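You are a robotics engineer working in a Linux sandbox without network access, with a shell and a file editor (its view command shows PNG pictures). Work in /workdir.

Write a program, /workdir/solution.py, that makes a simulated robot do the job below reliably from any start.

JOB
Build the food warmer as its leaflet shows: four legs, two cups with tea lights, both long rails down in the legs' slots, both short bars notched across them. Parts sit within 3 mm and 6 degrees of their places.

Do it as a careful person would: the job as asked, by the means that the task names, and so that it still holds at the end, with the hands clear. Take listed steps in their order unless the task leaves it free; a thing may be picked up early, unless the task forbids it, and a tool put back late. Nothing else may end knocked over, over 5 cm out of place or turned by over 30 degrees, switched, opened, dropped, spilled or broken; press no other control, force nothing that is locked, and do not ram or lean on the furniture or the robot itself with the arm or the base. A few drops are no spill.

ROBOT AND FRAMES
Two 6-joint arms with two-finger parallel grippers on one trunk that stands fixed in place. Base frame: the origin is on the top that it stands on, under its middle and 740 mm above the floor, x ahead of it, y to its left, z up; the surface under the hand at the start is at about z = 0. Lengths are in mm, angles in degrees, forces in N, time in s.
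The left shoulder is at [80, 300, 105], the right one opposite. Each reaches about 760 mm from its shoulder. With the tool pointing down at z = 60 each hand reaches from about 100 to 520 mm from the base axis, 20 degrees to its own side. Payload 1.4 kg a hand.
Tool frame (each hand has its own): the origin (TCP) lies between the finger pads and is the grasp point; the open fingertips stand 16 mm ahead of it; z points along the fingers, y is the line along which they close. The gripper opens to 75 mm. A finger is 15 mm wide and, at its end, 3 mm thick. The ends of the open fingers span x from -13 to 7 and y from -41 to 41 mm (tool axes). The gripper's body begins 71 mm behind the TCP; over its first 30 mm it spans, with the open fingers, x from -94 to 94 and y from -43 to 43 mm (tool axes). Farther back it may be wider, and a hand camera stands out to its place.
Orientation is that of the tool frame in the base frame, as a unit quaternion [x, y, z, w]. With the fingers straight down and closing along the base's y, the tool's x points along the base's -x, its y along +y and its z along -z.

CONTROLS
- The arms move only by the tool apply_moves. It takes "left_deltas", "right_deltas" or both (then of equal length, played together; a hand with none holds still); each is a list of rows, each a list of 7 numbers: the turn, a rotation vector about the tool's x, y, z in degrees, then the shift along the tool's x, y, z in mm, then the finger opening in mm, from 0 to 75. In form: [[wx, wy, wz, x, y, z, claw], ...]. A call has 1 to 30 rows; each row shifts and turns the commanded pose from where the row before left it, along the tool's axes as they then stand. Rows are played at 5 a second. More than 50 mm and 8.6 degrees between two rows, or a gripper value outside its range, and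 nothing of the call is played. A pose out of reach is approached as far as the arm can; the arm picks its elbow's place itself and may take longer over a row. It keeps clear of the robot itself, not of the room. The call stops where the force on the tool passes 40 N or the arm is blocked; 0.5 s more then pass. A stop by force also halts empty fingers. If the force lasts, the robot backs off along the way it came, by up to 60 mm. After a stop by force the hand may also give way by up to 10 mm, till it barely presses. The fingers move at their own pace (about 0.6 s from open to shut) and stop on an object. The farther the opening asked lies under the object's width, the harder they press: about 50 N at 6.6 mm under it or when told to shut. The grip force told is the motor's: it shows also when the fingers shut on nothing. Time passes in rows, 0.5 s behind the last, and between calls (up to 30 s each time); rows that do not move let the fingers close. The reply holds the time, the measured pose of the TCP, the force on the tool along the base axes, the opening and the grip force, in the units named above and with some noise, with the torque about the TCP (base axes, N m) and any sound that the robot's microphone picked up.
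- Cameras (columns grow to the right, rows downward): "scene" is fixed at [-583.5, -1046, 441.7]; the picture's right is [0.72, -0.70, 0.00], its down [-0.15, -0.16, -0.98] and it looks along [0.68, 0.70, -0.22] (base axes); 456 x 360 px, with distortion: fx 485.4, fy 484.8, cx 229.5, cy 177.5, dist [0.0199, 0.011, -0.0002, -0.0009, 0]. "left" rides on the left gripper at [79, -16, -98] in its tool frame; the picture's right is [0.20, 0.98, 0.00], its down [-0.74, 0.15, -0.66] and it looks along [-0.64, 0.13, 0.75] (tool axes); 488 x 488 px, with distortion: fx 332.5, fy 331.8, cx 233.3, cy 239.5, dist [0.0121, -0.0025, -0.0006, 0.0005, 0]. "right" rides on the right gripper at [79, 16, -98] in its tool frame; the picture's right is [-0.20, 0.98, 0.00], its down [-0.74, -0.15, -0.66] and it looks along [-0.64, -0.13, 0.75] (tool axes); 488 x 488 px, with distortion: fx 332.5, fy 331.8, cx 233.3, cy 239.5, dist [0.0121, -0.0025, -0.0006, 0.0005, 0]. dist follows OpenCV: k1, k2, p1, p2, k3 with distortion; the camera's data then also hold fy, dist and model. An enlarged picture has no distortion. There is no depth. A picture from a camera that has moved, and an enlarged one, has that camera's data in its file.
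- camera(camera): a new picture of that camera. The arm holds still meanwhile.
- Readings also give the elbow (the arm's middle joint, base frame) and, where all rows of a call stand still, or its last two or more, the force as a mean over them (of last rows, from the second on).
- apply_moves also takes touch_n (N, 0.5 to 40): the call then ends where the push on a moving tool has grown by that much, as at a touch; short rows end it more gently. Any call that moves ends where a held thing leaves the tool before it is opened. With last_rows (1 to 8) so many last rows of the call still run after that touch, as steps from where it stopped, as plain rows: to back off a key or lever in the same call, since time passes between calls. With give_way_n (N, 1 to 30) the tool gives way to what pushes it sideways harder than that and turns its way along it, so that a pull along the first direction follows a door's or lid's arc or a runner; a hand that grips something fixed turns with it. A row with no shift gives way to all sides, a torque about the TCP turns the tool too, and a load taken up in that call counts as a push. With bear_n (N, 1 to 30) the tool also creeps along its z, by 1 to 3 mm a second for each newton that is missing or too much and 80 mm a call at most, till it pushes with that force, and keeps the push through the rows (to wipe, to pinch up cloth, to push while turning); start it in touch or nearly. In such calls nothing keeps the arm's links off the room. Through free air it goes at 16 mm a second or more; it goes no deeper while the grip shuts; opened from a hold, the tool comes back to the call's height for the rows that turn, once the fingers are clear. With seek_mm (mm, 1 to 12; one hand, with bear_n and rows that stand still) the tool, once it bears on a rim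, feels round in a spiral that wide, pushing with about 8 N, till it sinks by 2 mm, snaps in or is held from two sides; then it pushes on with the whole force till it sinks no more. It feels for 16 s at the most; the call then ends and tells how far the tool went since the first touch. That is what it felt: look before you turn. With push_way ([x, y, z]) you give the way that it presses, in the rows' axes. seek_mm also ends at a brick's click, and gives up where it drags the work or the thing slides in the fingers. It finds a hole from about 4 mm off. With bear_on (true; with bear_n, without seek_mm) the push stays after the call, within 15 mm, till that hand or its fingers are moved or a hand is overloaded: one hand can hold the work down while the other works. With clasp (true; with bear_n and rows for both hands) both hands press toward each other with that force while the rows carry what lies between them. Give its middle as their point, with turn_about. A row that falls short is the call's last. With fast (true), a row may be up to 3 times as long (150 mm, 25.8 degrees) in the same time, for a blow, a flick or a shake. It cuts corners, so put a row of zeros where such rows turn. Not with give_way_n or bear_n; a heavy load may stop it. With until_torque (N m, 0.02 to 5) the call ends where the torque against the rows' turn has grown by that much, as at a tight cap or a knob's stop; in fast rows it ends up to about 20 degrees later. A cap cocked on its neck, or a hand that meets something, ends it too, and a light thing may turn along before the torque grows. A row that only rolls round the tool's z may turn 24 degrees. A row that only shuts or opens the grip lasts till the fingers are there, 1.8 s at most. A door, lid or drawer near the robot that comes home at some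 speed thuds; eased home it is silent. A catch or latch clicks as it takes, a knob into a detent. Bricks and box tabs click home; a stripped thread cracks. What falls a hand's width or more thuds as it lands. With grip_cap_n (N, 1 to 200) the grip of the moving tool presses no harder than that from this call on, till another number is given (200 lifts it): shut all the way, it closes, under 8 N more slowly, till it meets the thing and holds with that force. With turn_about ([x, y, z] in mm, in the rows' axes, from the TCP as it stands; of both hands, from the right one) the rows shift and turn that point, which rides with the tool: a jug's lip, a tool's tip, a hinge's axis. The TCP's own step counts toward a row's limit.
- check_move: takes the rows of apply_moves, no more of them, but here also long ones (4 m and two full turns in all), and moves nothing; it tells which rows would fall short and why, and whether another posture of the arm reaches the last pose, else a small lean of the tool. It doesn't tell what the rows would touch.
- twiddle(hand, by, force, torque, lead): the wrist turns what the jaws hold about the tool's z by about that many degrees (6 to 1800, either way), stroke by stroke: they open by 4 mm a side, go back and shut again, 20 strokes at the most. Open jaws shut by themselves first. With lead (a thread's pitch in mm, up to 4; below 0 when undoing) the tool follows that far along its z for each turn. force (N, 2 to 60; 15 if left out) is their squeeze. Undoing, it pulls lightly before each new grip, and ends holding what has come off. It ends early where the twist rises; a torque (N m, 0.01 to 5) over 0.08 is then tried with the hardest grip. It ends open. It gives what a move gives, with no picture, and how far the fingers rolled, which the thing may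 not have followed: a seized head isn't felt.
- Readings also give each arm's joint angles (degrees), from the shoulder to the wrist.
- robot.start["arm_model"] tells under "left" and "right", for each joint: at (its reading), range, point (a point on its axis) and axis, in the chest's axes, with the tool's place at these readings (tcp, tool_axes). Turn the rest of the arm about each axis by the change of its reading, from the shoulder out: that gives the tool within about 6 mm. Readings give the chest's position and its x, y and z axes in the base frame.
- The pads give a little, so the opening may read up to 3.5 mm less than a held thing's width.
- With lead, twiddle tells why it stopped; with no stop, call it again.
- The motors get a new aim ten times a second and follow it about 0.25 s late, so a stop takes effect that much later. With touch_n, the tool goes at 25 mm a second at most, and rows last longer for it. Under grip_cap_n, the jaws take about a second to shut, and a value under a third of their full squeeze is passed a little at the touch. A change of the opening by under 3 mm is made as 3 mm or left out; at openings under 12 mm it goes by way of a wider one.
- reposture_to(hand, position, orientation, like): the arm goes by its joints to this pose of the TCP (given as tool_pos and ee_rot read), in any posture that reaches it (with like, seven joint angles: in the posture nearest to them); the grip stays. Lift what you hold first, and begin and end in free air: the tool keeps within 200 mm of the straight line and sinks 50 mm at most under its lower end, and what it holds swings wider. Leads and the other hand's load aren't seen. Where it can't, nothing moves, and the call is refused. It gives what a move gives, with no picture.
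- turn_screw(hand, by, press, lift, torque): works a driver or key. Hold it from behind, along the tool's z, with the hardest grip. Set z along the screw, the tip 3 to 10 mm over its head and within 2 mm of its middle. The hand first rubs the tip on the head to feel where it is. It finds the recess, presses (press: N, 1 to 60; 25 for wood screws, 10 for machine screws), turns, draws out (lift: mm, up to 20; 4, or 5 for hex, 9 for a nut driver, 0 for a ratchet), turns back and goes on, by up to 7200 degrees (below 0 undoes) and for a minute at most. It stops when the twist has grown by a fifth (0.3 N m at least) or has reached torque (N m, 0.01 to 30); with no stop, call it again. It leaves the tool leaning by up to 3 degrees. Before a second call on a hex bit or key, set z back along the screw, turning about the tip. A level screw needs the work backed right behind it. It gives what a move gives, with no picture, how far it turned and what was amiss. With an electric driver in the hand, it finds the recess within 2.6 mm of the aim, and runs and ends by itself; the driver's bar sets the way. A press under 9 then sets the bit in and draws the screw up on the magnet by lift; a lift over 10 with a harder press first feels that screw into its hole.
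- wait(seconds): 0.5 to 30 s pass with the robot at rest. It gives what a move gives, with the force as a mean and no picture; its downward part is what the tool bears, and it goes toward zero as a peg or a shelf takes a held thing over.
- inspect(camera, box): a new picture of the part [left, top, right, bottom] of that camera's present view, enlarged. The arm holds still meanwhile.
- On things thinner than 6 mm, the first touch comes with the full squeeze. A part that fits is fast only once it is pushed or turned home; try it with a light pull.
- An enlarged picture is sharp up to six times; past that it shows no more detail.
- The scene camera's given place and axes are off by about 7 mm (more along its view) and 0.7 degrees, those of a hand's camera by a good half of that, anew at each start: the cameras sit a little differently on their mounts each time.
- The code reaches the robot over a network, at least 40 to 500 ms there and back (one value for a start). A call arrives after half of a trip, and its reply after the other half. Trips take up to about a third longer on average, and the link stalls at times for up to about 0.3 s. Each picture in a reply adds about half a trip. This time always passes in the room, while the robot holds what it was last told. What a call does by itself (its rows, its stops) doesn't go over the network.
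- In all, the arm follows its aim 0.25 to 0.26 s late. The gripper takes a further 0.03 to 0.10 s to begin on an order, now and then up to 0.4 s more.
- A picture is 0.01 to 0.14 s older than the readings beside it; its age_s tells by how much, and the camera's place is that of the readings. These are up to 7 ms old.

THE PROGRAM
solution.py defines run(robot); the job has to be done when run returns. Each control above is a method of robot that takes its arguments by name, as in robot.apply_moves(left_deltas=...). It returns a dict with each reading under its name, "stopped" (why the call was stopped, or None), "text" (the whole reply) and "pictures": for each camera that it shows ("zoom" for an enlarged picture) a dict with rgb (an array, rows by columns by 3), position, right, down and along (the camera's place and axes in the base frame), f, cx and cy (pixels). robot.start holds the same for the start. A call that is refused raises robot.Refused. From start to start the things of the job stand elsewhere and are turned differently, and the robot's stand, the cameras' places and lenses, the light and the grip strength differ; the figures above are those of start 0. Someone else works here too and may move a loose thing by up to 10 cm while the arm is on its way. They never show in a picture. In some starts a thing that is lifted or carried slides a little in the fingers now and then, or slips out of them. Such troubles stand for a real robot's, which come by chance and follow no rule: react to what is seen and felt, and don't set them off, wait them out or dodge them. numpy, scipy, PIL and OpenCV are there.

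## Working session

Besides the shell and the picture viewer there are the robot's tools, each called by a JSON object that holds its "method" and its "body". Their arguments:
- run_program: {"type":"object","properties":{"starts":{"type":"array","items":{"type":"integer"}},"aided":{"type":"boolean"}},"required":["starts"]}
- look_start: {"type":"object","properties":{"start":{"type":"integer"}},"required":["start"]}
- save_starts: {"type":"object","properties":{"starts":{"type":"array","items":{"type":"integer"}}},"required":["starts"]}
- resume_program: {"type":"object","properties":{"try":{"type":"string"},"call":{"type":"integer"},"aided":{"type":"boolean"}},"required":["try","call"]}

Start 0 reads:
time: 0.0
left_tool_pos: [399.8, 291.9, 115.7]
left_ee_rot: [-0.003, 1.0, -0.01, 0.003]
left_wrist_force: [0.1, 0.2, 0.4]
left_ft_torque: [-0.03, -0.03, -0.03]
left_opening: 75.0
left_gripper_force: 0.1
left_joint angles: [0.6, 24.7, 0.0, 76.4, 78.5, 88.8, 1.0]
left_elbow: [191.0, 299.1, 345.1]
right_tool_pos: [399.2, -293.3, 122.4]
right_ee_rot: [0.004, 1.0, 0.009, -0.004]
right_wrist_force: [-0.1, 0.4, -0.3]
right_ft_torque: [0.03, 0.0, -0.04]
right_opening: 75.0
right_gripper_force: 0.1
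right_joint angles: [0.5, 25.6, 0.0, 73.9, 81.1, 89.0, 1.0]
right_elbow: [194.2, -299.1, 343.1]
chest position: [-0.2, 0.1, 104.9]
chest axes: [[1.0, 0.0, 0.0], [0.0, 1.0, 0.0], [0.0, 0.0, 1.0]]
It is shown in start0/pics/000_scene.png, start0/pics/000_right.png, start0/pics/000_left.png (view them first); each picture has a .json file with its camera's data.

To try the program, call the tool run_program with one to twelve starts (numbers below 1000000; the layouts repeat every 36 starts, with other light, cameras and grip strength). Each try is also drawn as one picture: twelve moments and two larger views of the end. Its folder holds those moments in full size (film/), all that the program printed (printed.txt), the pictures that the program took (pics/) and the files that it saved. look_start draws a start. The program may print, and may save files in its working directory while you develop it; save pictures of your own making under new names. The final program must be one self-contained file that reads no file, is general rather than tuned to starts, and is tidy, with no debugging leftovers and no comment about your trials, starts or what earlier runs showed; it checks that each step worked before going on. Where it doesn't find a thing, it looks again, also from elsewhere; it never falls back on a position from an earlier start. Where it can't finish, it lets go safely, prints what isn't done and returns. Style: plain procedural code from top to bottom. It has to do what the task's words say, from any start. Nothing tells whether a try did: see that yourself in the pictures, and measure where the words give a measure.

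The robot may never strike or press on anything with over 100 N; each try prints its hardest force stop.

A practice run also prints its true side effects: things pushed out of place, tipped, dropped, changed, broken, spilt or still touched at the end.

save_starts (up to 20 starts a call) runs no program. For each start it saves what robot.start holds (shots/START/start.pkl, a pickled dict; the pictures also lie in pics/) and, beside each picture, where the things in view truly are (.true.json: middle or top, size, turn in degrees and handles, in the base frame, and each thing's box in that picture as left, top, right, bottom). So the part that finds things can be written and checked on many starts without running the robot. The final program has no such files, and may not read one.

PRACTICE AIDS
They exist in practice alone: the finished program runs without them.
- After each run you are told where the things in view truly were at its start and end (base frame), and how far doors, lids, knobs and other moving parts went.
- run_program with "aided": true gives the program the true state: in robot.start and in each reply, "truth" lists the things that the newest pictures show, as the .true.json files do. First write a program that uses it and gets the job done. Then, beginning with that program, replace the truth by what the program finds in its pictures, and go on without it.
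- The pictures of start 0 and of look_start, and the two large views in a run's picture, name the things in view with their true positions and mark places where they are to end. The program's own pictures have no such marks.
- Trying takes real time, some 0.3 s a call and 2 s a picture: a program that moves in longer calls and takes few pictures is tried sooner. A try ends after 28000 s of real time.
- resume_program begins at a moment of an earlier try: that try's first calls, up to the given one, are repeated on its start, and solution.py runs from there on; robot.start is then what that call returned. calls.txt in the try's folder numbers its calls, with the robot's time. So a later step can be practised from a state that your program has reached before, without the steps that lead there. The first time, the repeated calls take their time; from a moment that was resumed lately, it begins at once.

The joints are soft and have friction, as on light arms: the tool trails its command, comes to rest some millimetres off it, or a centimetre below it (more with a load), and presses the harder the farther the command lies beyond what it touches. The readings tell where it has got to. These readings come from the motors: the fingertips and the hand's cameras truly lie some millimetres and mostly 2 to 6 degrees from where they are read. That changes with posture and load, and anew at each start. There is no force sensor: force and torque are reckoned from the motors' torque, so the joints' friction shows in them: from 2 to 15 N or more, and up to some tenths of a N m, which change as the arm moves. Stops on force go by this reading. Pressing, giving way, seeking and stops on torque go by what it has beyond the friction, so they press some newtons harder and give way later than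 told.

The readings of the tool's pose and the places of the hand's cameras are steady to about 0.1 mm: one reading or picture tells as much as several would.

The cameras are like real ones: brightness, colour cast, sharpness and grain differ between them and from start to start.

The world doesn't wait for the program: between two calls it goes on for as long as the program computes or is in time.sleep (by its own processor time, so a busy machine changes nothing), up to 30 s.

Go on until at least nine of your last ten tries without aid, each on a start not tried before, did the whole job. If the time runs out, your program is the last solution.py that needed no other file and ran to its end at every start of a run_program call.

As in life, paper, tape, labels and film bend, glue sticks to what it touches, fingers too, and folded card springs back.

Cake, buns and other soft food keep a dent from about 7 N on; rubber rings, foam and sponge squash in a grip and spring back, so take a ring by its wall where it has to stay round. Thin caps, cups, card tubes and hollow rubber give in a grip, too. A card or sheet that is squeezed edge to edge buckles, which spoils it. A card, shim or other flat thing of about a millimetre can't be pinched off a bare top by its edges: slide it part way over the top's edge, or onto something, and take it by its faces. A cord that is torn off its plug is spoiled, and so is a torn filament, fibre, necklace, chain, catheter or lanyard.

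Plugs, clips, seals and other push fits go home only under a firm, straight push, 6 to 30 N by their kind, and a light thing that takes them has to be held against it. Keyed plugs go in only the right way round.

```bash
cd /workdir; ls -laR . | head -50; cat start0/pics/*.json; nproc; free -g; python -V; pip list 2>/dev/null
```

```text
.:
total 16
drwxr-xr-x  4 agent agent 4096 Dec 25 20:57 .
drwxr-xr-x 22 root  root  4096 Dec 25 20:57 ..
drwxr-xr-x  2 agent agent 4096 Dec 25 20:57 pics
drwxr-xr-x  3 agent agent 4096 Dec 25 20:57 start0

./pics:
total 8
drwxr-xr-x 2 agent agent 4096 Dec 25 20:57 .
drwxr-xr-x 4 agent agent 4096 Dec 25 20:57 ..

./start0:
total 12
drwxr-xr-x 3 agent agent 4096 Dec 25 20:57 .
drwxr-xr-x 4 agent agent 4096 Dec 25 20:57 ..
drwxr-xr-x 2 agent agent 4096 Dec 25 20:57 pics

./start0/pics:
total 776
drwxr-xr-x 2 agent agent   4096 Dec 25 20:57 .
drwxr-xr-x 3 agent agent   4096 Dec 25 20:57 ..
-rw-r--r-- 1 agent agent    275 Jan  1  1970 000_left.json
-rw-r--r-- 1 agent agent 248980 Jan  1  1970 000_left.png
-rw-r--r-- 1 agent agent    276 Jan  1  1970 000_right.json
-rw-r--r-- 1 agent agent 285468 Jan  1  1970 000_right.png
-rw-r--r-- 1 agent agent    275 Jan  1  1970 000_scene.json
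-rw-r--r-- 1 agent agent 237440 Jan  1  1970 000_scene.png
{"position": [320.5, 277.9, 214.1], "right": [-0.2083, 0.9779, -0.0222], "down": [0.7339, 0.1712, 0.6574], "along": [0.6466, 0.1207, -0.7532], "f": 332.5, "cx": 233.3, "cy": 239.5, "fy": 331.8, "dist": [0.0121, -0.0025, -0.0006, 0.0005, 0], "model": "radial", "age_s": 0.102}{"position": [321.9, -277.7, 220.5], "right": [0.2115, 0.9773, 0.0152], "down": [0.7429, -0.1708, 0.6472], "along": [0.6351, -0.1256, -0.7622], "f": 332.5, "cx": 233.3, "cy": 239.5, "fy": 331.8, "dist": [0.0121, -0.0025, -0.0006, 0.0005, 0], "model": "radial", "age_s": 0.077}{"position": [-583.5, -1046.0, 441.7], "right": [0.7188, -0.6952, 0.0], "down": [-0.1523, -0.1574, -0.9757], "along": [0.6784, 0.7013, -0.219], "f": 485.4, "cx": 229.5, "cy": 177.5, "fy": 484.8, "dist": [0.0199, 0.011, -0.0002, -0.0009, 0], "model": "radial", "age_s": 0.092}2
               total        used        free      shared  buff/cache   available
Mem:               3           0           3           0           0           3
Swap:              0           0           0
Python 3.13.15
```

View /workdir/start0/pics/000_scene.png

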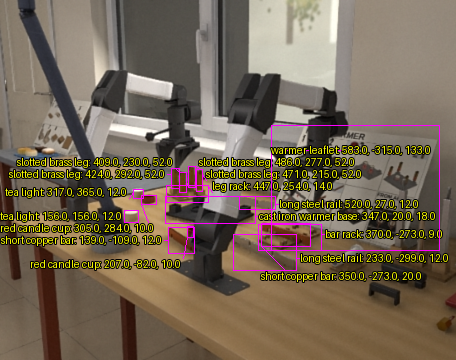

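View /workdir/start0/pics/000_right.png

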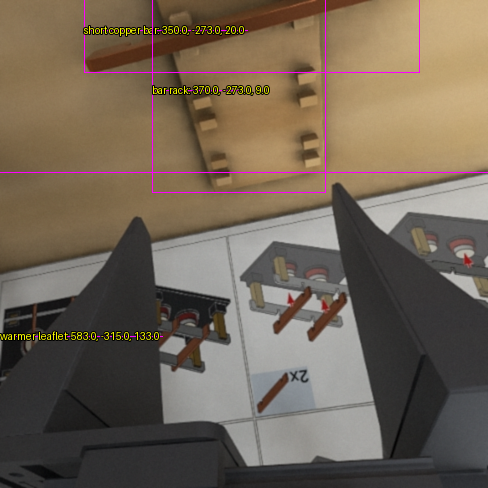

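View /workdir/start0/pics/000_left.png

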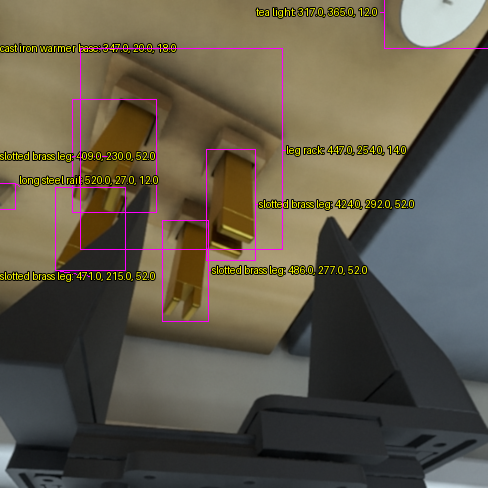

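{"method": "save_starts", "body": {"starts": [0,1,2,3,4,5,6,7,8,9,10,11,12,13,14,15,16,17,18,19]}}

```text
shots/0: start.pkl, pics/000_scene.true.json, pics/000_right.true.json, pics/000_left.true.json
shots/1: start.pkl, pics/000_scene.true.json, pics/000_right.true.json, pics/000_left.true.json
shots/2: start.pkl, pics/000_scene.true.json, pics/000_right.true.json, pics/000_left.true.json
shots/3: start.pkl, pics/000_scene.true.json, pics/000_right.true.json, pics/000_left.true.json
shots/4: start.pkl, pics/000_scene.true.json, pics/000_right.true.json, pics/000_left.true.json
shots/5: start.pkl, pics/000_scene.true.json, pics/000_right.true.json, pics/000_left.true.json
shots/6: start.pkl, pics/000_scene.true.json, pics/000_right.true.json, pics/000_left.true.json
shots/7: start.pkl, pics/000_scene.true.json, pics/000_right.true.json, pics/000_left.true.json
shots/8: start.pkl, pics/000_scene.true.json, pics/000_right.true.json, pics/000_left.true.json
shots/9: start.pkl, pics/000_scene.true.json, pics/000_right.true.json, pics/000_left.true.json
shots/10: start.pkl, pics/000_scene.true.json, pics/000_right.true.json, pics/000_left.true.json
shots/11: start.pkl, pics/000_scene.true.json, pics/000_right.true.json, pics/000_left.true.json
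shots/12: start.pkl, pics/000_scene.true.json, pics/000_right.true.json, pics/000_left.true.json
shots/13: start.pkl, pics/000_scene.true.json, pics/000_right.true.json, pics/000_left.true.json
shots/14: start.pkl, pics/000_scene.true.json, pics/000_right.true.json, pics/000_left.true.json
shots/15: start.pkl, pics/000_scene.true.json, pics/000_right.true.json, pics/000_left.true.json
shots/16: start.pkl, pics/000_scene.true.json, pics/000_right.true.json, pics/000_left.true.json
shots/17: start.pkl, pics/000_scene.true.json, pics/000_right.true.json, pics/000_left.true.json
shots/18: start.pkl, pics/000_scene.true.json, pics/000_right.true.json, pics/000_left.true.json
shots/19: start.pkl, pics/000_scene.true.json, pics/000_right.true.json, pics/000_left.true.json
```

{"method": "look_start", "body": {"start": 1}}

```text
time: 0.0
left_tool_pos: [398.9, 291.6, 115.2]
left_ee_rot: [-0.003, 1.0, -0.011, 0.001]
left_wrist_force: [-0.1, 0.2, 0.6]
left_ft_torque: [-0.03, 0.0, -0.03]
left_opening: 75.0
left_gripper_force: 0.1
left_joint angles: [0.7, 24.7, 0.0, 76.6, 78.5, 88.8, 1.0]
left_elbow: [189.9, 297.9, 344.8]
right_tool_pos: [399.0, -292.7, 122.1]
right_ee_rot: [0.005, 1.0, 0.01, -0.004]
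right_wrist_force: [0.1, -0.1, -0.6]
right_ft_torque: [-0.02, 0.01, -0.02]
right_opening: 75.0
right_gripper_force: 0.1
right_joint angles: [0.5, 25.5, 0.0, 74.0, 81.0, 88.9, 1.1]
right_elbow: [194.1, -299.0, 343.0]
chest position: [0.0, 0.2, 104.9]
chest axes: [[1.0, 0.0, 0.0], [0.0, 1.0, 0.0], [0.0, 0.0, 1.0]]
pictures: runs/002_start1/pics/000_scene.png, runs/002_start1/pics/000_right.png, runs/002_start1/pics/000_left.png
```

```bash
cd /workdir; ls shots/0 shots/0/pics; cat shots/0/pics/000_scene.true.json; echo; python -c "
import pickle
d=pickle.load(open('shots/0/start.pkl','rb'))
for k,v in d.items():
    if k!='pictures': print(k, ':', v)
for k,v in d['pictures'].items():
    print(k,{a:(b if a!='rgb' else b.shape) for a,b in v.items()})
"; python -c "
import numpy, scipy, cv2, PIL; print(numpy.__version__, scipy.__version__, cv2.__version__, PIL.__version__)
import importlib
for m in ['matplotlib','torch','sklearn','skimage','numba','mujoco']:
    try: importlib.import_module(m); print(m,'ok')
    except Exception as e: print(m,'no')
"; which gcc g++ cc
```

```text
shots/0:
pics
start.pkl

shots/0/pics:
000_left.json
000_left.png
000_left.true.json
000_right.json
000_right.png
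000_right.true.json
000_scene.json
000_scene.png
000_scene.true.json
{"time_s": 0.0, "things": [{"name": "cast iron warmer base", "centre": [347.0, 20.0, 18.0], "size": [224.0, 160.0, 35.0], "yaw": -80.0, "tilt": 0, "foot_top_z": [0.0, 35.0], "box": [165, 196, 255, 223]}, {"name": "slotted brass leg", "centre": [424.0, 292.0, 52.0], "size": [18.0, 18.0, 88.0], "yaw": -104.0, "tilt": 0, "foot_top_z": [8.0, 96.0], "box": [171, 168, 179, 188]}, {"name": "slotted brass leg", "centre": [486.0, 277.0, 52.0], "size": [18.0, 18.0, 88.0], "yaw": -14.0, "tilt": 0, "foot_top_z": [8.0, 96.0], "box": [188, 166, 195, 187]}, {"name": "slotted brass leg", "centre": [409.0, 230.0, 52.0], "size": [18.0, 18.0, 88.0], "yaw": -14.0, "tilt": 0, "foot_top_z": [8.0, 96.0], "box": [179, 172, 186, 192]}, {"name": "slotted brass leg", "centre": [471.0, 215.0, 52.0], "size": [18.0, 18.0, 88.0], "yaw": -104.0, "tilt": 0, "foot_top_z": [8.0, 96.0], "box": [196, 169, 202, 191]}, {"name": "long steel rail", "centre": [233.0, -299.0, 12.0], "size": [224.0, 6.0, 24.0], "yaw": -96.0, "tilt": 0, "foot_top_z": [0.0, 24.0], "box": [233, 234, 296, 270]}, {"name": "short copper bar", "centre": [139.0, -109.0, 12.0], "size": [160.0, 6.0, 24.0], "yaw": -102.0, "tilt": 0, "foot_top_z": [0.0, 24.0], "box": [168, 227, 194, 253]}, {"name": "red candle cup", "centre": [305.0, 284.0, 10.0], "size": [47.0, 47.0, 20.0], "yaw": 53.0, "tilt": 0, "foot_top_z": [0.0, 20.0], "box": [141, 195, 156, 204]}, {"name": "tea light", "centre": [156.0, 156.0, 12.0], "size": [38.0, 38.0, 24.0], "yaw": 61.0, "tilt": 0, "foot_top_z": [0.0, 24.0], "box": [124, 210, 138, 222]}, {"name": "long steel rail", "centre": [520.0, 27.0, 12.0], "size": [224.0, 6.0, 24.0], "yaw": -79.0, "tilt": 0, "foot_top_z": [0.0, 24.0], "box": [239, 196, 275, 209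]}, {"name": "short copper bar", "centre": [350.0, -273.0, 20.0], "size": [160.0, 6.0, 24.0], "yaw": -91.0, "tilt": 0, "foot_top_z": [8.0, 32.0], "box": [261, 223, 310, 246]}, {"name": "red candle cup", "centre": [207.0, -82.0, 10.0], "size": [47.0, 47.0, 20.0], "yaw": 89.0, "tilt": 0, "foot_top_z": [0.0, 20.0], "box": [187, 226, 193, 237]}, {"name": "tea light", "centre": [317.0, 365.0, 12.0], "size": [38.0, 38.0, 24.0], "yaw": 96.0, "tilt": 0, "foot_top_z": [0.0, 24.0], "box": [133, 189, 143, 198]}, {"name": "bar rack", "centre": [370.0, -273.0, 9.0], "size": [80.0, 160.0, 18.0], "yaw": -91.0, "tilt": 0, "foot_top_z": [0.0, 18.0], "box": [258, 224, 321, 250]}, {"name": "leg rack", "centre": [447.0, 254.0, 14.0], "size": [112.0, 112.0, 28.0], "yaw": -104.0, "tilt": 0, "foot_top_z": [0.0, 28.0], "box": [166, 185, 208, 202]}, {"name": "warmer leaflet", "centre": [583.0, -315.0, 133.0], "size": [420.0, 193.0, 265.0], "yaw": -90.0, "tilt": 0, "foot_top_z": [0.0, 265.0], "box": [271, 125, 439, 250]}]}
stopped : None
text : time: 0.0
left_tool_pos: [399.8, 291.9, 115.7]
left_ee_rot: [-0.003, 1.0, -0.01, 0.003]
left_wrist_force: [0.1, 0.2, 0.4]
left_ft_torque: [-0.03, -0.03, -0.03]
left_opening: 75.0
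left_gripper_force: 0.1
left_joint angles: [0.6, 24.7, 0.0, 76.4, 78.5, 88.8, 1.0]
left_elbow: [191.0, 299.1, 345.1]
right_tool_pos: [399.2, -293.3, 122.4]
right_ee_rot: [0.004, 1.0, 0.009, -0.004]
right_wrist_force: [-0.1, 0.4, -0.3]
right_ft_torque: [0.03, 0.0, -0.04]
right_opening: 75.0
right_gripper_force: 0.1
right_joint angles: [0.5, 25.6, 0.0, 73.9, 81.1, 89.0, 1.0]
right_elbow: [194.2, -299.1, 343.1]
chest position: [-0.2, 0.1, 104.9]
chest axes: [[1.0, 0.0, 0.0], [0.0, 1.0, 0.0], [0.0, 0.0, 1.0]]
time : 0.0
left_tool_pos : [399.8, 291.9, 115.7]
left_ee_rot : [-0.003, 1.0, -0.01, 0.003]
left_wrist_force : [0.1, 0.2, 0.4]
left_ft_torque : [-0.03, -0.03, -0.03]
left_opening : 75.0
left_gripper_force : 0.1
left_joint angles : [0.6, 24.7, 0.0, 76.4, 78.5, 88.8, 1.0]
left_elbow : [191.0, 299.1, 345.1]
right_tool_pos : [399.2, -293.3, 122.4]
right_ee_rot : [0.004, 1.0, 0.009, -0.004]
right_wrist_force : [-0.1, 0.4, -0.3]
right_ft_torque : [0.03, 0.0, -0.04]
right_opening : 75.0
right_gripper_force : 0.1
right_joint angles : [0.5, 25.6, 0.0, 73.9, 81.1, 89.0, 1.0]
right_elbow : [194.2, -299.1, 343.1]
chest position : [-0.2, 0.1, 104.9]
chest axes : [[1.0, 0.0, 0.0], [0.0, 1.0, 0.0], [0.0, 0.0, 1.0]]
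arm_model : {'left': {'at': [0.64, 24.75, 0.0, 76.41, 78.52, 88.78, 0.96], 'range': [[-148.0, 173.0], [-88.0, 118.0], [0.0, 0.0], [2.0, 175.0], [-88.0, 88.0], [2.0, 178.0], [-118.0, 118.0]], 'point': [[60.0, 300.0, -40.9], [80.0, 299.8, 0.0], [80.0, 299.8, 0.0], [190.5, 298.5, 239.8], [442.5, 295.7, 251.2], [482.4, 295.2, 177.4], [443.1, 294.9, 141.9]], 'axis': [[0.0, 0.0, -1.0], [0.0112, 0.9999, 0.0], [0.0, 0.0, 0.0], [0.0112, 0.9999, 0.0], [0.0112, 0.9999, 0.0], [0.9999, -0.0112, 0.0056], [-0.0053, 0.0213, 0.9998]], 'slides': [False, False, False, False, False, False, False], 'tcp': [399.8, 291.9, 10.7], 'tool_axes': [[-1.0, -0.0054, -0.0052], [-0.0053, 0.9998, -0.0214], [0.0053, -0.0213, -0.9998]]}, 'right': {'at': [0.53, 25.56, 0.0, 73.87, 81.09, 88.98, 1.04], 'range': [[-148.0, 173.0], [-88.0, 118.0], [0.0, 0.0], [2.0, 175.0], [-88.0, 88.0], [2.0, 178.0], [-118.0, 118.0]], 'point': [[60.0, -300.0, -40.9], [80.0, -299.8, 0.0], [80.0, -299.8, 0.0], [193.9, -298.7, 238.2], [445.4, -296.4, 257.2], [484.2, -296.1, 182.9], [444.4, -295.8, 147.9]], 'axis': [[0.0, 0.0, 1.0], [-0.0092, 1.0, 0.0], [0.0, 0.0, 0.0], [-0.0092, 1.0, 0.0], [-0.0092, 1.0, 0.0], [-0.9999, -0.0092, 0.0091], [-0.0093, 0.0177, -0.9998]], 'slides': [False, False, False, False, False, False, False], 'tcp': [399.2, -293.1, 17.4], 'tool_axes': [[-0.9999, 0.0089, 0.0094], [0.009, 0.9998, 0.0176], [-0.0093, 0.0177, -0.9998]]}}
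scene {'position': array([ -583.5, -1046. ,   441.7]), 'right': array([ 0.7188, -0.6952,  0.    ]), 'down': array([-0.1523, -0.1574, -0.9757]), 'along': array([ 0.6784,  0.7013, -0.219 ]), 'f': 485.4, 'cx': 229.5, 'cy': 177.5, 'fy': 484.8, 'dist': array([ 0.0199,  0.011 , -0.0002, -0.0009,  0.    ]), 'model': 'radial', 'age_s': 0.092, 'rgb': (360, 456, 3)}
right {'position': array([ 321.9, -277.7,  220.5]), 'right': array([0.2115, 0.9773, 0.0152]), 'down': array([ 0.7429, -0.1708,  0.6472]), 'along': array([ 0.6351, -0.1256, -0.7622]), 'f': 332.5, 'cx': 233.3, 'cy': 239.5, 'fy': 331.8, 'dist': array([ 0.0121, -0.0025, -0.0006,  0.0005,  0.    ]), 'model': 'radial', 'age_s': 0.077, 'rgb': (488, 488, 3)}
left {'position': array([320.5, 277.9, 214.1]), 'right': array([-0.2083,  0.9779, -0.0222]), 'down': array([0.7339, 0.1712, 0.6574]), 'along': array([ 0.6466,  0.1207, -0.7532]), 'f': 332.5, 'cx': 233.3, 'cy': 239.5, 'fy': 331.8, 'dist': array([ 0.0121, -0.0025, -0.0006,  0.0005,  0.    ]), 'model': 'radial', 'age_s': 0.102, 'rgb': (488, 488, 3)}
2.3.5 1.16.1 4.12.0 12.3.0
matplotlib no
torch no
sklearn no
skimage no
numba no
mujoco okwhich: no gcc in (/usr/local/sbin:/usr/local/bin:/usr/sbin:/usr/bin:/sbin:/bin)
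which: no g++ in (/usr/local/sbin:/usr/local/bin:/usr/sbin:/usr/bin:/sbin:/bin)
which: no cc in (/usr/local/sbin:/usr/local/bin:/usr/sbin:/usr/bin:/sbin:/bin)
```

View /workdir/runs/002_start1/pics/000_scene.png

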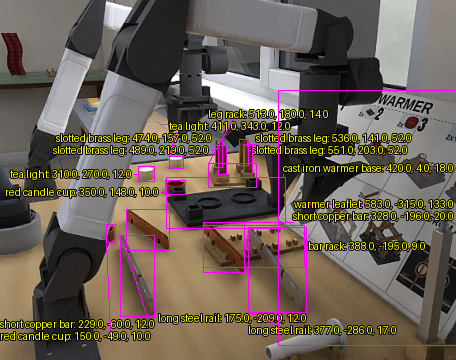

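{"method": "save_starts", "body": {"starts": [20,21,22,23,24,25,26,27,28,29,30,31,32,33,34,35,36,37,38,39]}}

```text
shots/20: start.pkl, pics/000_scene.true.json, pics/000_right.true.json, pics/000_left.true.json
shots/21: start.pkl, pics/000_scene.true.json, pics/000_right.true.json, pics/000_left.true.json
shots/22: start.pkl, pics/000_scene.true.json, pics/000_right.true.json, pics/000_left.true.json
shots/23: start.pkl, pics/000_scene.true.json, pics/000_right.true.json, pics/000_left.true.json
shots/24: start.pkl, pics/000_scene.true.json, pics/000_right.true.json, pics/000_left.true.json
shots/25: start.pkl, pics/000_scene.true.json, pics/000_right.true.json, pics/000_left.true.json
shots/26: start.pkl, pics/000_scene.true.json, pics/000_right.true.json, pics/000_left.true.json
shots/27: start.pkl, pics/000_scene.true.json, pics/000_right.true.json, pics/000_left.true.json
shots/28: start.pkl, pics/000_scene.true.json, pics/000_right.true.json, pics/000_left.true.json
shots/29: start.pkl, pics/000_scene.true.json, pics/000_right.true.json, pics/000_left.true.json
shots/30: start.pkl, pics/000_scene.true.json, pics/000_right.true.json, pics/000_left.true.json
shots/31: start.pkl, pics/000_scene.true.json, pics/000_right.true.json, pics/000_left.true.json
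shots/32: start.pkl, pics/000_scene.true.json, pics/000_right.true.json, pics/000_left.true.json
shots/33: start.pkl, pics/000_scene.true.json, pics/000_right.true.json, pics/000_left.true.json
shots/34: start.pkl, pics/000_scene.true.json, pics/000_right.true.json, pics/000_left.true.json
shots/35: start.pkl, pics/000_scene.true.json, pics/000_right.true.json, pics/000_left.true.json
shots/36: start.pkl, pics/000_scene.true.json, pics/000_right.true.json, pics/000_left.true.json
shots/37: start.pkl, pics/000_scene.true.json, pics/000_right.true.json, pics/000_left.true.json
shots/38: start.pkl, pics/000_scene.true.json, pics/000_right.true.json, pics/000_left.true.json
shots/39: start.pkl, pics/000_scene.true.json, pics/000_right.true.json, pics/000_left.true.json
```

```bash
cd /workdir; mkdir -p tools; cat > tools/tab.py <<'E'
import json,glob,pickle,sys
import numpy as np
def things(s):
    out=[]
    for c in ['scene','left','right']:
        for t in json.load(open(f'shots/{s}/pics/000_{c}.true.json'))['things']:
            if not any(o['name']==t['name'] and o['centre']==t['centre'] for o in out): out.append(t)
    return out
if __name__=='__main__':
  for s in map(int,sys.argv[1:]):
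    d=pickle.load(open(f'shots/{s}/start.pkl','rb'))
    p=d['pictures']['scene']
    print('==',s,'cam',p['position'],p['along'],p['f'],p['rgb'].shape,'L',d['left_tool_pos'],'R',d['right_tool_pos'], d['pictures']['left']['f'], d['pictures']['left']['rgb'].shape)
    by={}
    for t in things(s): by.setdefault(t['name'],[]).append(t)
    for n in sorted(by):
        print('  ',n.split()[-1] if 'rack' not in n else n,by[n][0]['size'],' '.join('(%d,%d,%d|%d%s)'%(*t['centre'],t['yaw'],' T%d'%t['tilt'] if t['tilt'] else '') for t in by[n]))
E
python tools/tab.py 0 1 2 3 4 5 6 7
```

```text
== 0 cam [ -583.5 -1046.    441.7] [ 0.6784  0.7013 -0.219 ] 485.4 (360, 456, 3) L [399.8, 291.9, 115.7] R [399.2, -293.3, 122.4] 332.5 (488, 488, 3)
   bar rack [80.0, 160.0, 18.0] (370,-273,9|-91)
   base [224.0, 160.0, 35.0] (347,20,18|-80)
   leg rack [112.0, 112.0, 28.0] (447,254,14|-104)
   rail [224.0, 6.0, 24.0] (233,-299,12|-96) (520,27,12|-79)
   cup [47.0, 47.0, 20.0] (305,284,10|53) (207,-82,10|89)
   bar [160.0, 6.0, 24.0] (139,-109,12|-102) (350,-273,20|-91)
   leg [18.0, 18.0, 88.0] (424,292,52|-104) (486,277,52|-14) (409,230,52|-14) (471,215,52|-104)
   light [38.0, 38.0, 24.0] (156,156,12|61) (317,365,12|96)
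   leaflet [420.0, 193.0, 265.0] (583,-315,133|-90)
== 1 cam [  44.  -889.9  391.5] [ 0.3875  0.8683 -0.3097] 475.4 (360, 456, 3) L [398.9, 291.6, 115.2] R [399.0, -292.7, 122.1] 332.5 (488, 488, 3)
   bar rack [80.0, 160.0, 18.0] (388,-195,9|-89)
   base [224.0, 160.0, 35.0] (420,4,18|178)
   leg rack [112.0, 112.0, 28.0] (513,180,14|-104)
   rail [224.0, 6.0, 24.0] (175,-209,12|89) (377,-286,17|-96 T3)
   cup [47.0, 47.0, 20.0] (350,148,10|147) (150,-49,10|-70)
   bar [160.0, 6.0, 24.0] (328,-196,20|-89) (229,-60,12|103)
   leg [18.0, 18.0, 88.0] (489,219,52|-104) (551,203,52|-14) (474,157,52|-14) (536,141,52|-104)
   light [38.0, 38.0, 24.0] (411,343,12|-10) (310,270,12|6)
   leaflet [420.0, 193.0, 265.0] (583,-315,133|-90)
== 2 cam [-876.4 1136.6  872.4] [ 0.6593 -0.5989 -0.4545] 485.4 (360, 456, 3) L [400.3, 291.2, 125.0] R [399.9, -293.0, 121.9] 332.5 (488, 488, 3)
   base [224.0, 160.0, 35.0] (226,141,18|5)
   leg rack [112.0, 112.0, 28.0] (404,323,14|-77)
   rail [224.0, 6.0, 24.0] (193,8,12|-7) (451,129,12|132)
   cup [47.0, 47.0, 20.0] (218,365,10|154) (508,441,10|57)
   bar [160.0, 6.0, 24.0] (200,-153,20|-101) (394,-54,12|81)
   leg [18.0, 18.0, 88.0] (366,347,52|-77) (428,361,52|13) (380,285,52|13) (442,299,52|-77)
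   post [14.0, 14.0, 191.0] (435,-445,104|-90)
   light [38.0, 38.0, 24.0] (147,415,12|-94) (309,463,12|-82)
   nozzle [36.0, 36.0, 92.0] (311,-386,28|-90 T90)
== 3 cam [-616.7  843.9  691.1] [ 0.6298 -0.66   -0.4095] 485.4 (360, 456, 3) L [398.7, 292.6, 116.9] R [400.5, -292.5, 123.8] 332.5 (488, 488, 3)
   bar rack [80.0, 160.0, 18.0] (354,-220,9|-110)
   base [224.0, 160.0, 35.0] (316,23,18|-89)
   leg rack [112.0, 112.0, 28.0] (444,226,14|-107)
   rail [224.0, 6.0, 24.0] (373,-227,20|-110) (410,-240,20|-110)
   cup [47.0, 47.0, 20.0] (308,222,10|-44) (475,2,10|111)
   bar [160.0, 6.0, 24.0] (113,-136,12|-90) (242,-353,12|30)
   leg [18.0, 18.0, 88.0] (423,266,52|-107) (484,247,52|-17) (404,205,52|-17) (466,186,52|-107)
   light [38.0, 38.0, 24.0] (331,312,12|-158) (115,31,12|-59)
   leaflet [420.0, 193.0, 265.0] (583,-315,133|-90)
== 4 cam [  -1.3   25.  1071.9] [ 0.2919  0.1797 -0.9394] 384.4 (360, 456, 3) L [188.4, 631.3, 115.1] R [307.3, -293.2, 128.6] 332.5 (488, 488, 3)
   base [224.0, 160.0, 35.0] (250,327,18|-85)
   rail [224.0, 6.0, 24.0] (169,9,12|-130) (407,73,20|-89)
   clip [59.0, 14.0, 28.0] (237,-320,14|-90)
   handle [96.0, 22.0, 32.0] (342,-305,16|-90)
   cup [47.0, 47.0, 20.0] (461,492,10|-175) (540,562,10|-34)
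   bar [160.0, 6.0, 24.0] (228,159,12|0) (527,291,12|143)
   leg [18.0, 18.0, 88.0] (320,608,52|-89) (384,609,52|1) (321,544,52|1) (385,545,52|-89)
   post [14.0, 14.0, 191.0] (434,-345,104|-90)
   light [38.0, 38.0, 24.0] (29,497,12|132) (216,528,12|-47)
== 5 cam [-375.7 -943.   496.7] [ 0.6057  0.7435 -0.2833] 485.4 (360, 456, 3) L [399.7, 292.1, 115.9] R [400.7, -292.4, 122.9] 332.5 (488, 488, 3)
   base [224.0, 160.0, 35.0] (333,137,18|-89)
   leg rack [112.0, 112.0, 28.0] (432,339,14|-77)
   rail [224.0, 6.0, 24.0] (358,-160,19|-58 T4) (449,-113,20|-93)
   cup [47.0, 47.0, 20.0] (201,84,10|68) (551,389,10|16)
   bar [160.0, 6.0, 24.0] (542,159,12|148) (158,-121,12|-104)
   leg [18.0, 18.0, 88.0] (394,363,52|-77) (456,377,52|13) (408,300,52|13) (470,315,52|-77)
   post [14.0, 14.0, 191.0] (435,-445,104|-90)
   light [38.0, 38.0, 24.0] (243,325,12|162) (202,391,12|106)
   nozzle [36.0, 36.0, 92.0] (311,-386,28|-90 T90)
== 6 cam [-272.7  620.   375.9] [ 0.6554 -0.6865 -0.3147] 456.3 (360, 456, 3) L [398.5, 291.8, 117.0] R [399.6, -293.3, 122.7] 332.5 (488, 488, 3)
   bar rack [80.0, 160.0, 18.0] (362,-200,9|-103)
   base [224.0, 160.0, 35.0] (334,37,18|-89)
   leg rack [112.0, 112.0, 28.0] (399,276,14|-62)
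   rail [224.0, 6.0, 24.0] (382,-205,20|-103) (452,-230,3|79 T90)
   cup [47.0, 47.0, 20.0] (193,316,10|-114)
   bar [160.0, 6.0, 24.0] (304,-187,20|-103) (185,-161,12|96)
   leg [18.0, 18.0, 88.0] (355,289,52|-62) (413,319,52|28) (386,232,52|28) (442,263,52|-62)
   light [38.0, 38.0, 24.0] (200,-12,12|153) (524,92,12|-172)
   leaflet [420.0, 193.0, 265.0] (584,-315,133|-90)
   nozzle [36.0, 36.0, 92.0] (311,-486,28|-90 T90)
== 7 cam [-316.8 -728.9  417.1] [ 0.7238  0.6308 -0.2798] 445.2 (360, 456, 3) L [400.3, 292.3, 116.7] R [400.4, -293.6, 122.8] 332.5 (488, 488, 3)
   bar rack [80.0, 160.0, 18.0] (318,-250,9|-70)
   base [224.0, 160.0, 35.0] (342,30,18|-90)
   leg rack [112.0, 112.0, 28.0] (427,256,14|-67)
   rail [224.0, 6.0, 24.0] (337,-244,20|-70) (436,-254,12|-92)
   cup [47.0, 47.0, 20.0] (279,222,10|-139) (493,-36,10|154)
   bar [160.0, 6.0, 24.0] (262,-271,20|-70) (211,31,12|-71)
   leg [18.0, 18.0, 88.0] (385,272,52|-67) (444,298,52|23) (410,214,52|23) (469,239,52|-67)
   light [38.0, 38.0, 24.0] (303,296,12|97) (134,-66,12|157)
   leaflet [420.0, 193.0, 265.0] (583,-315,133|-90)
```

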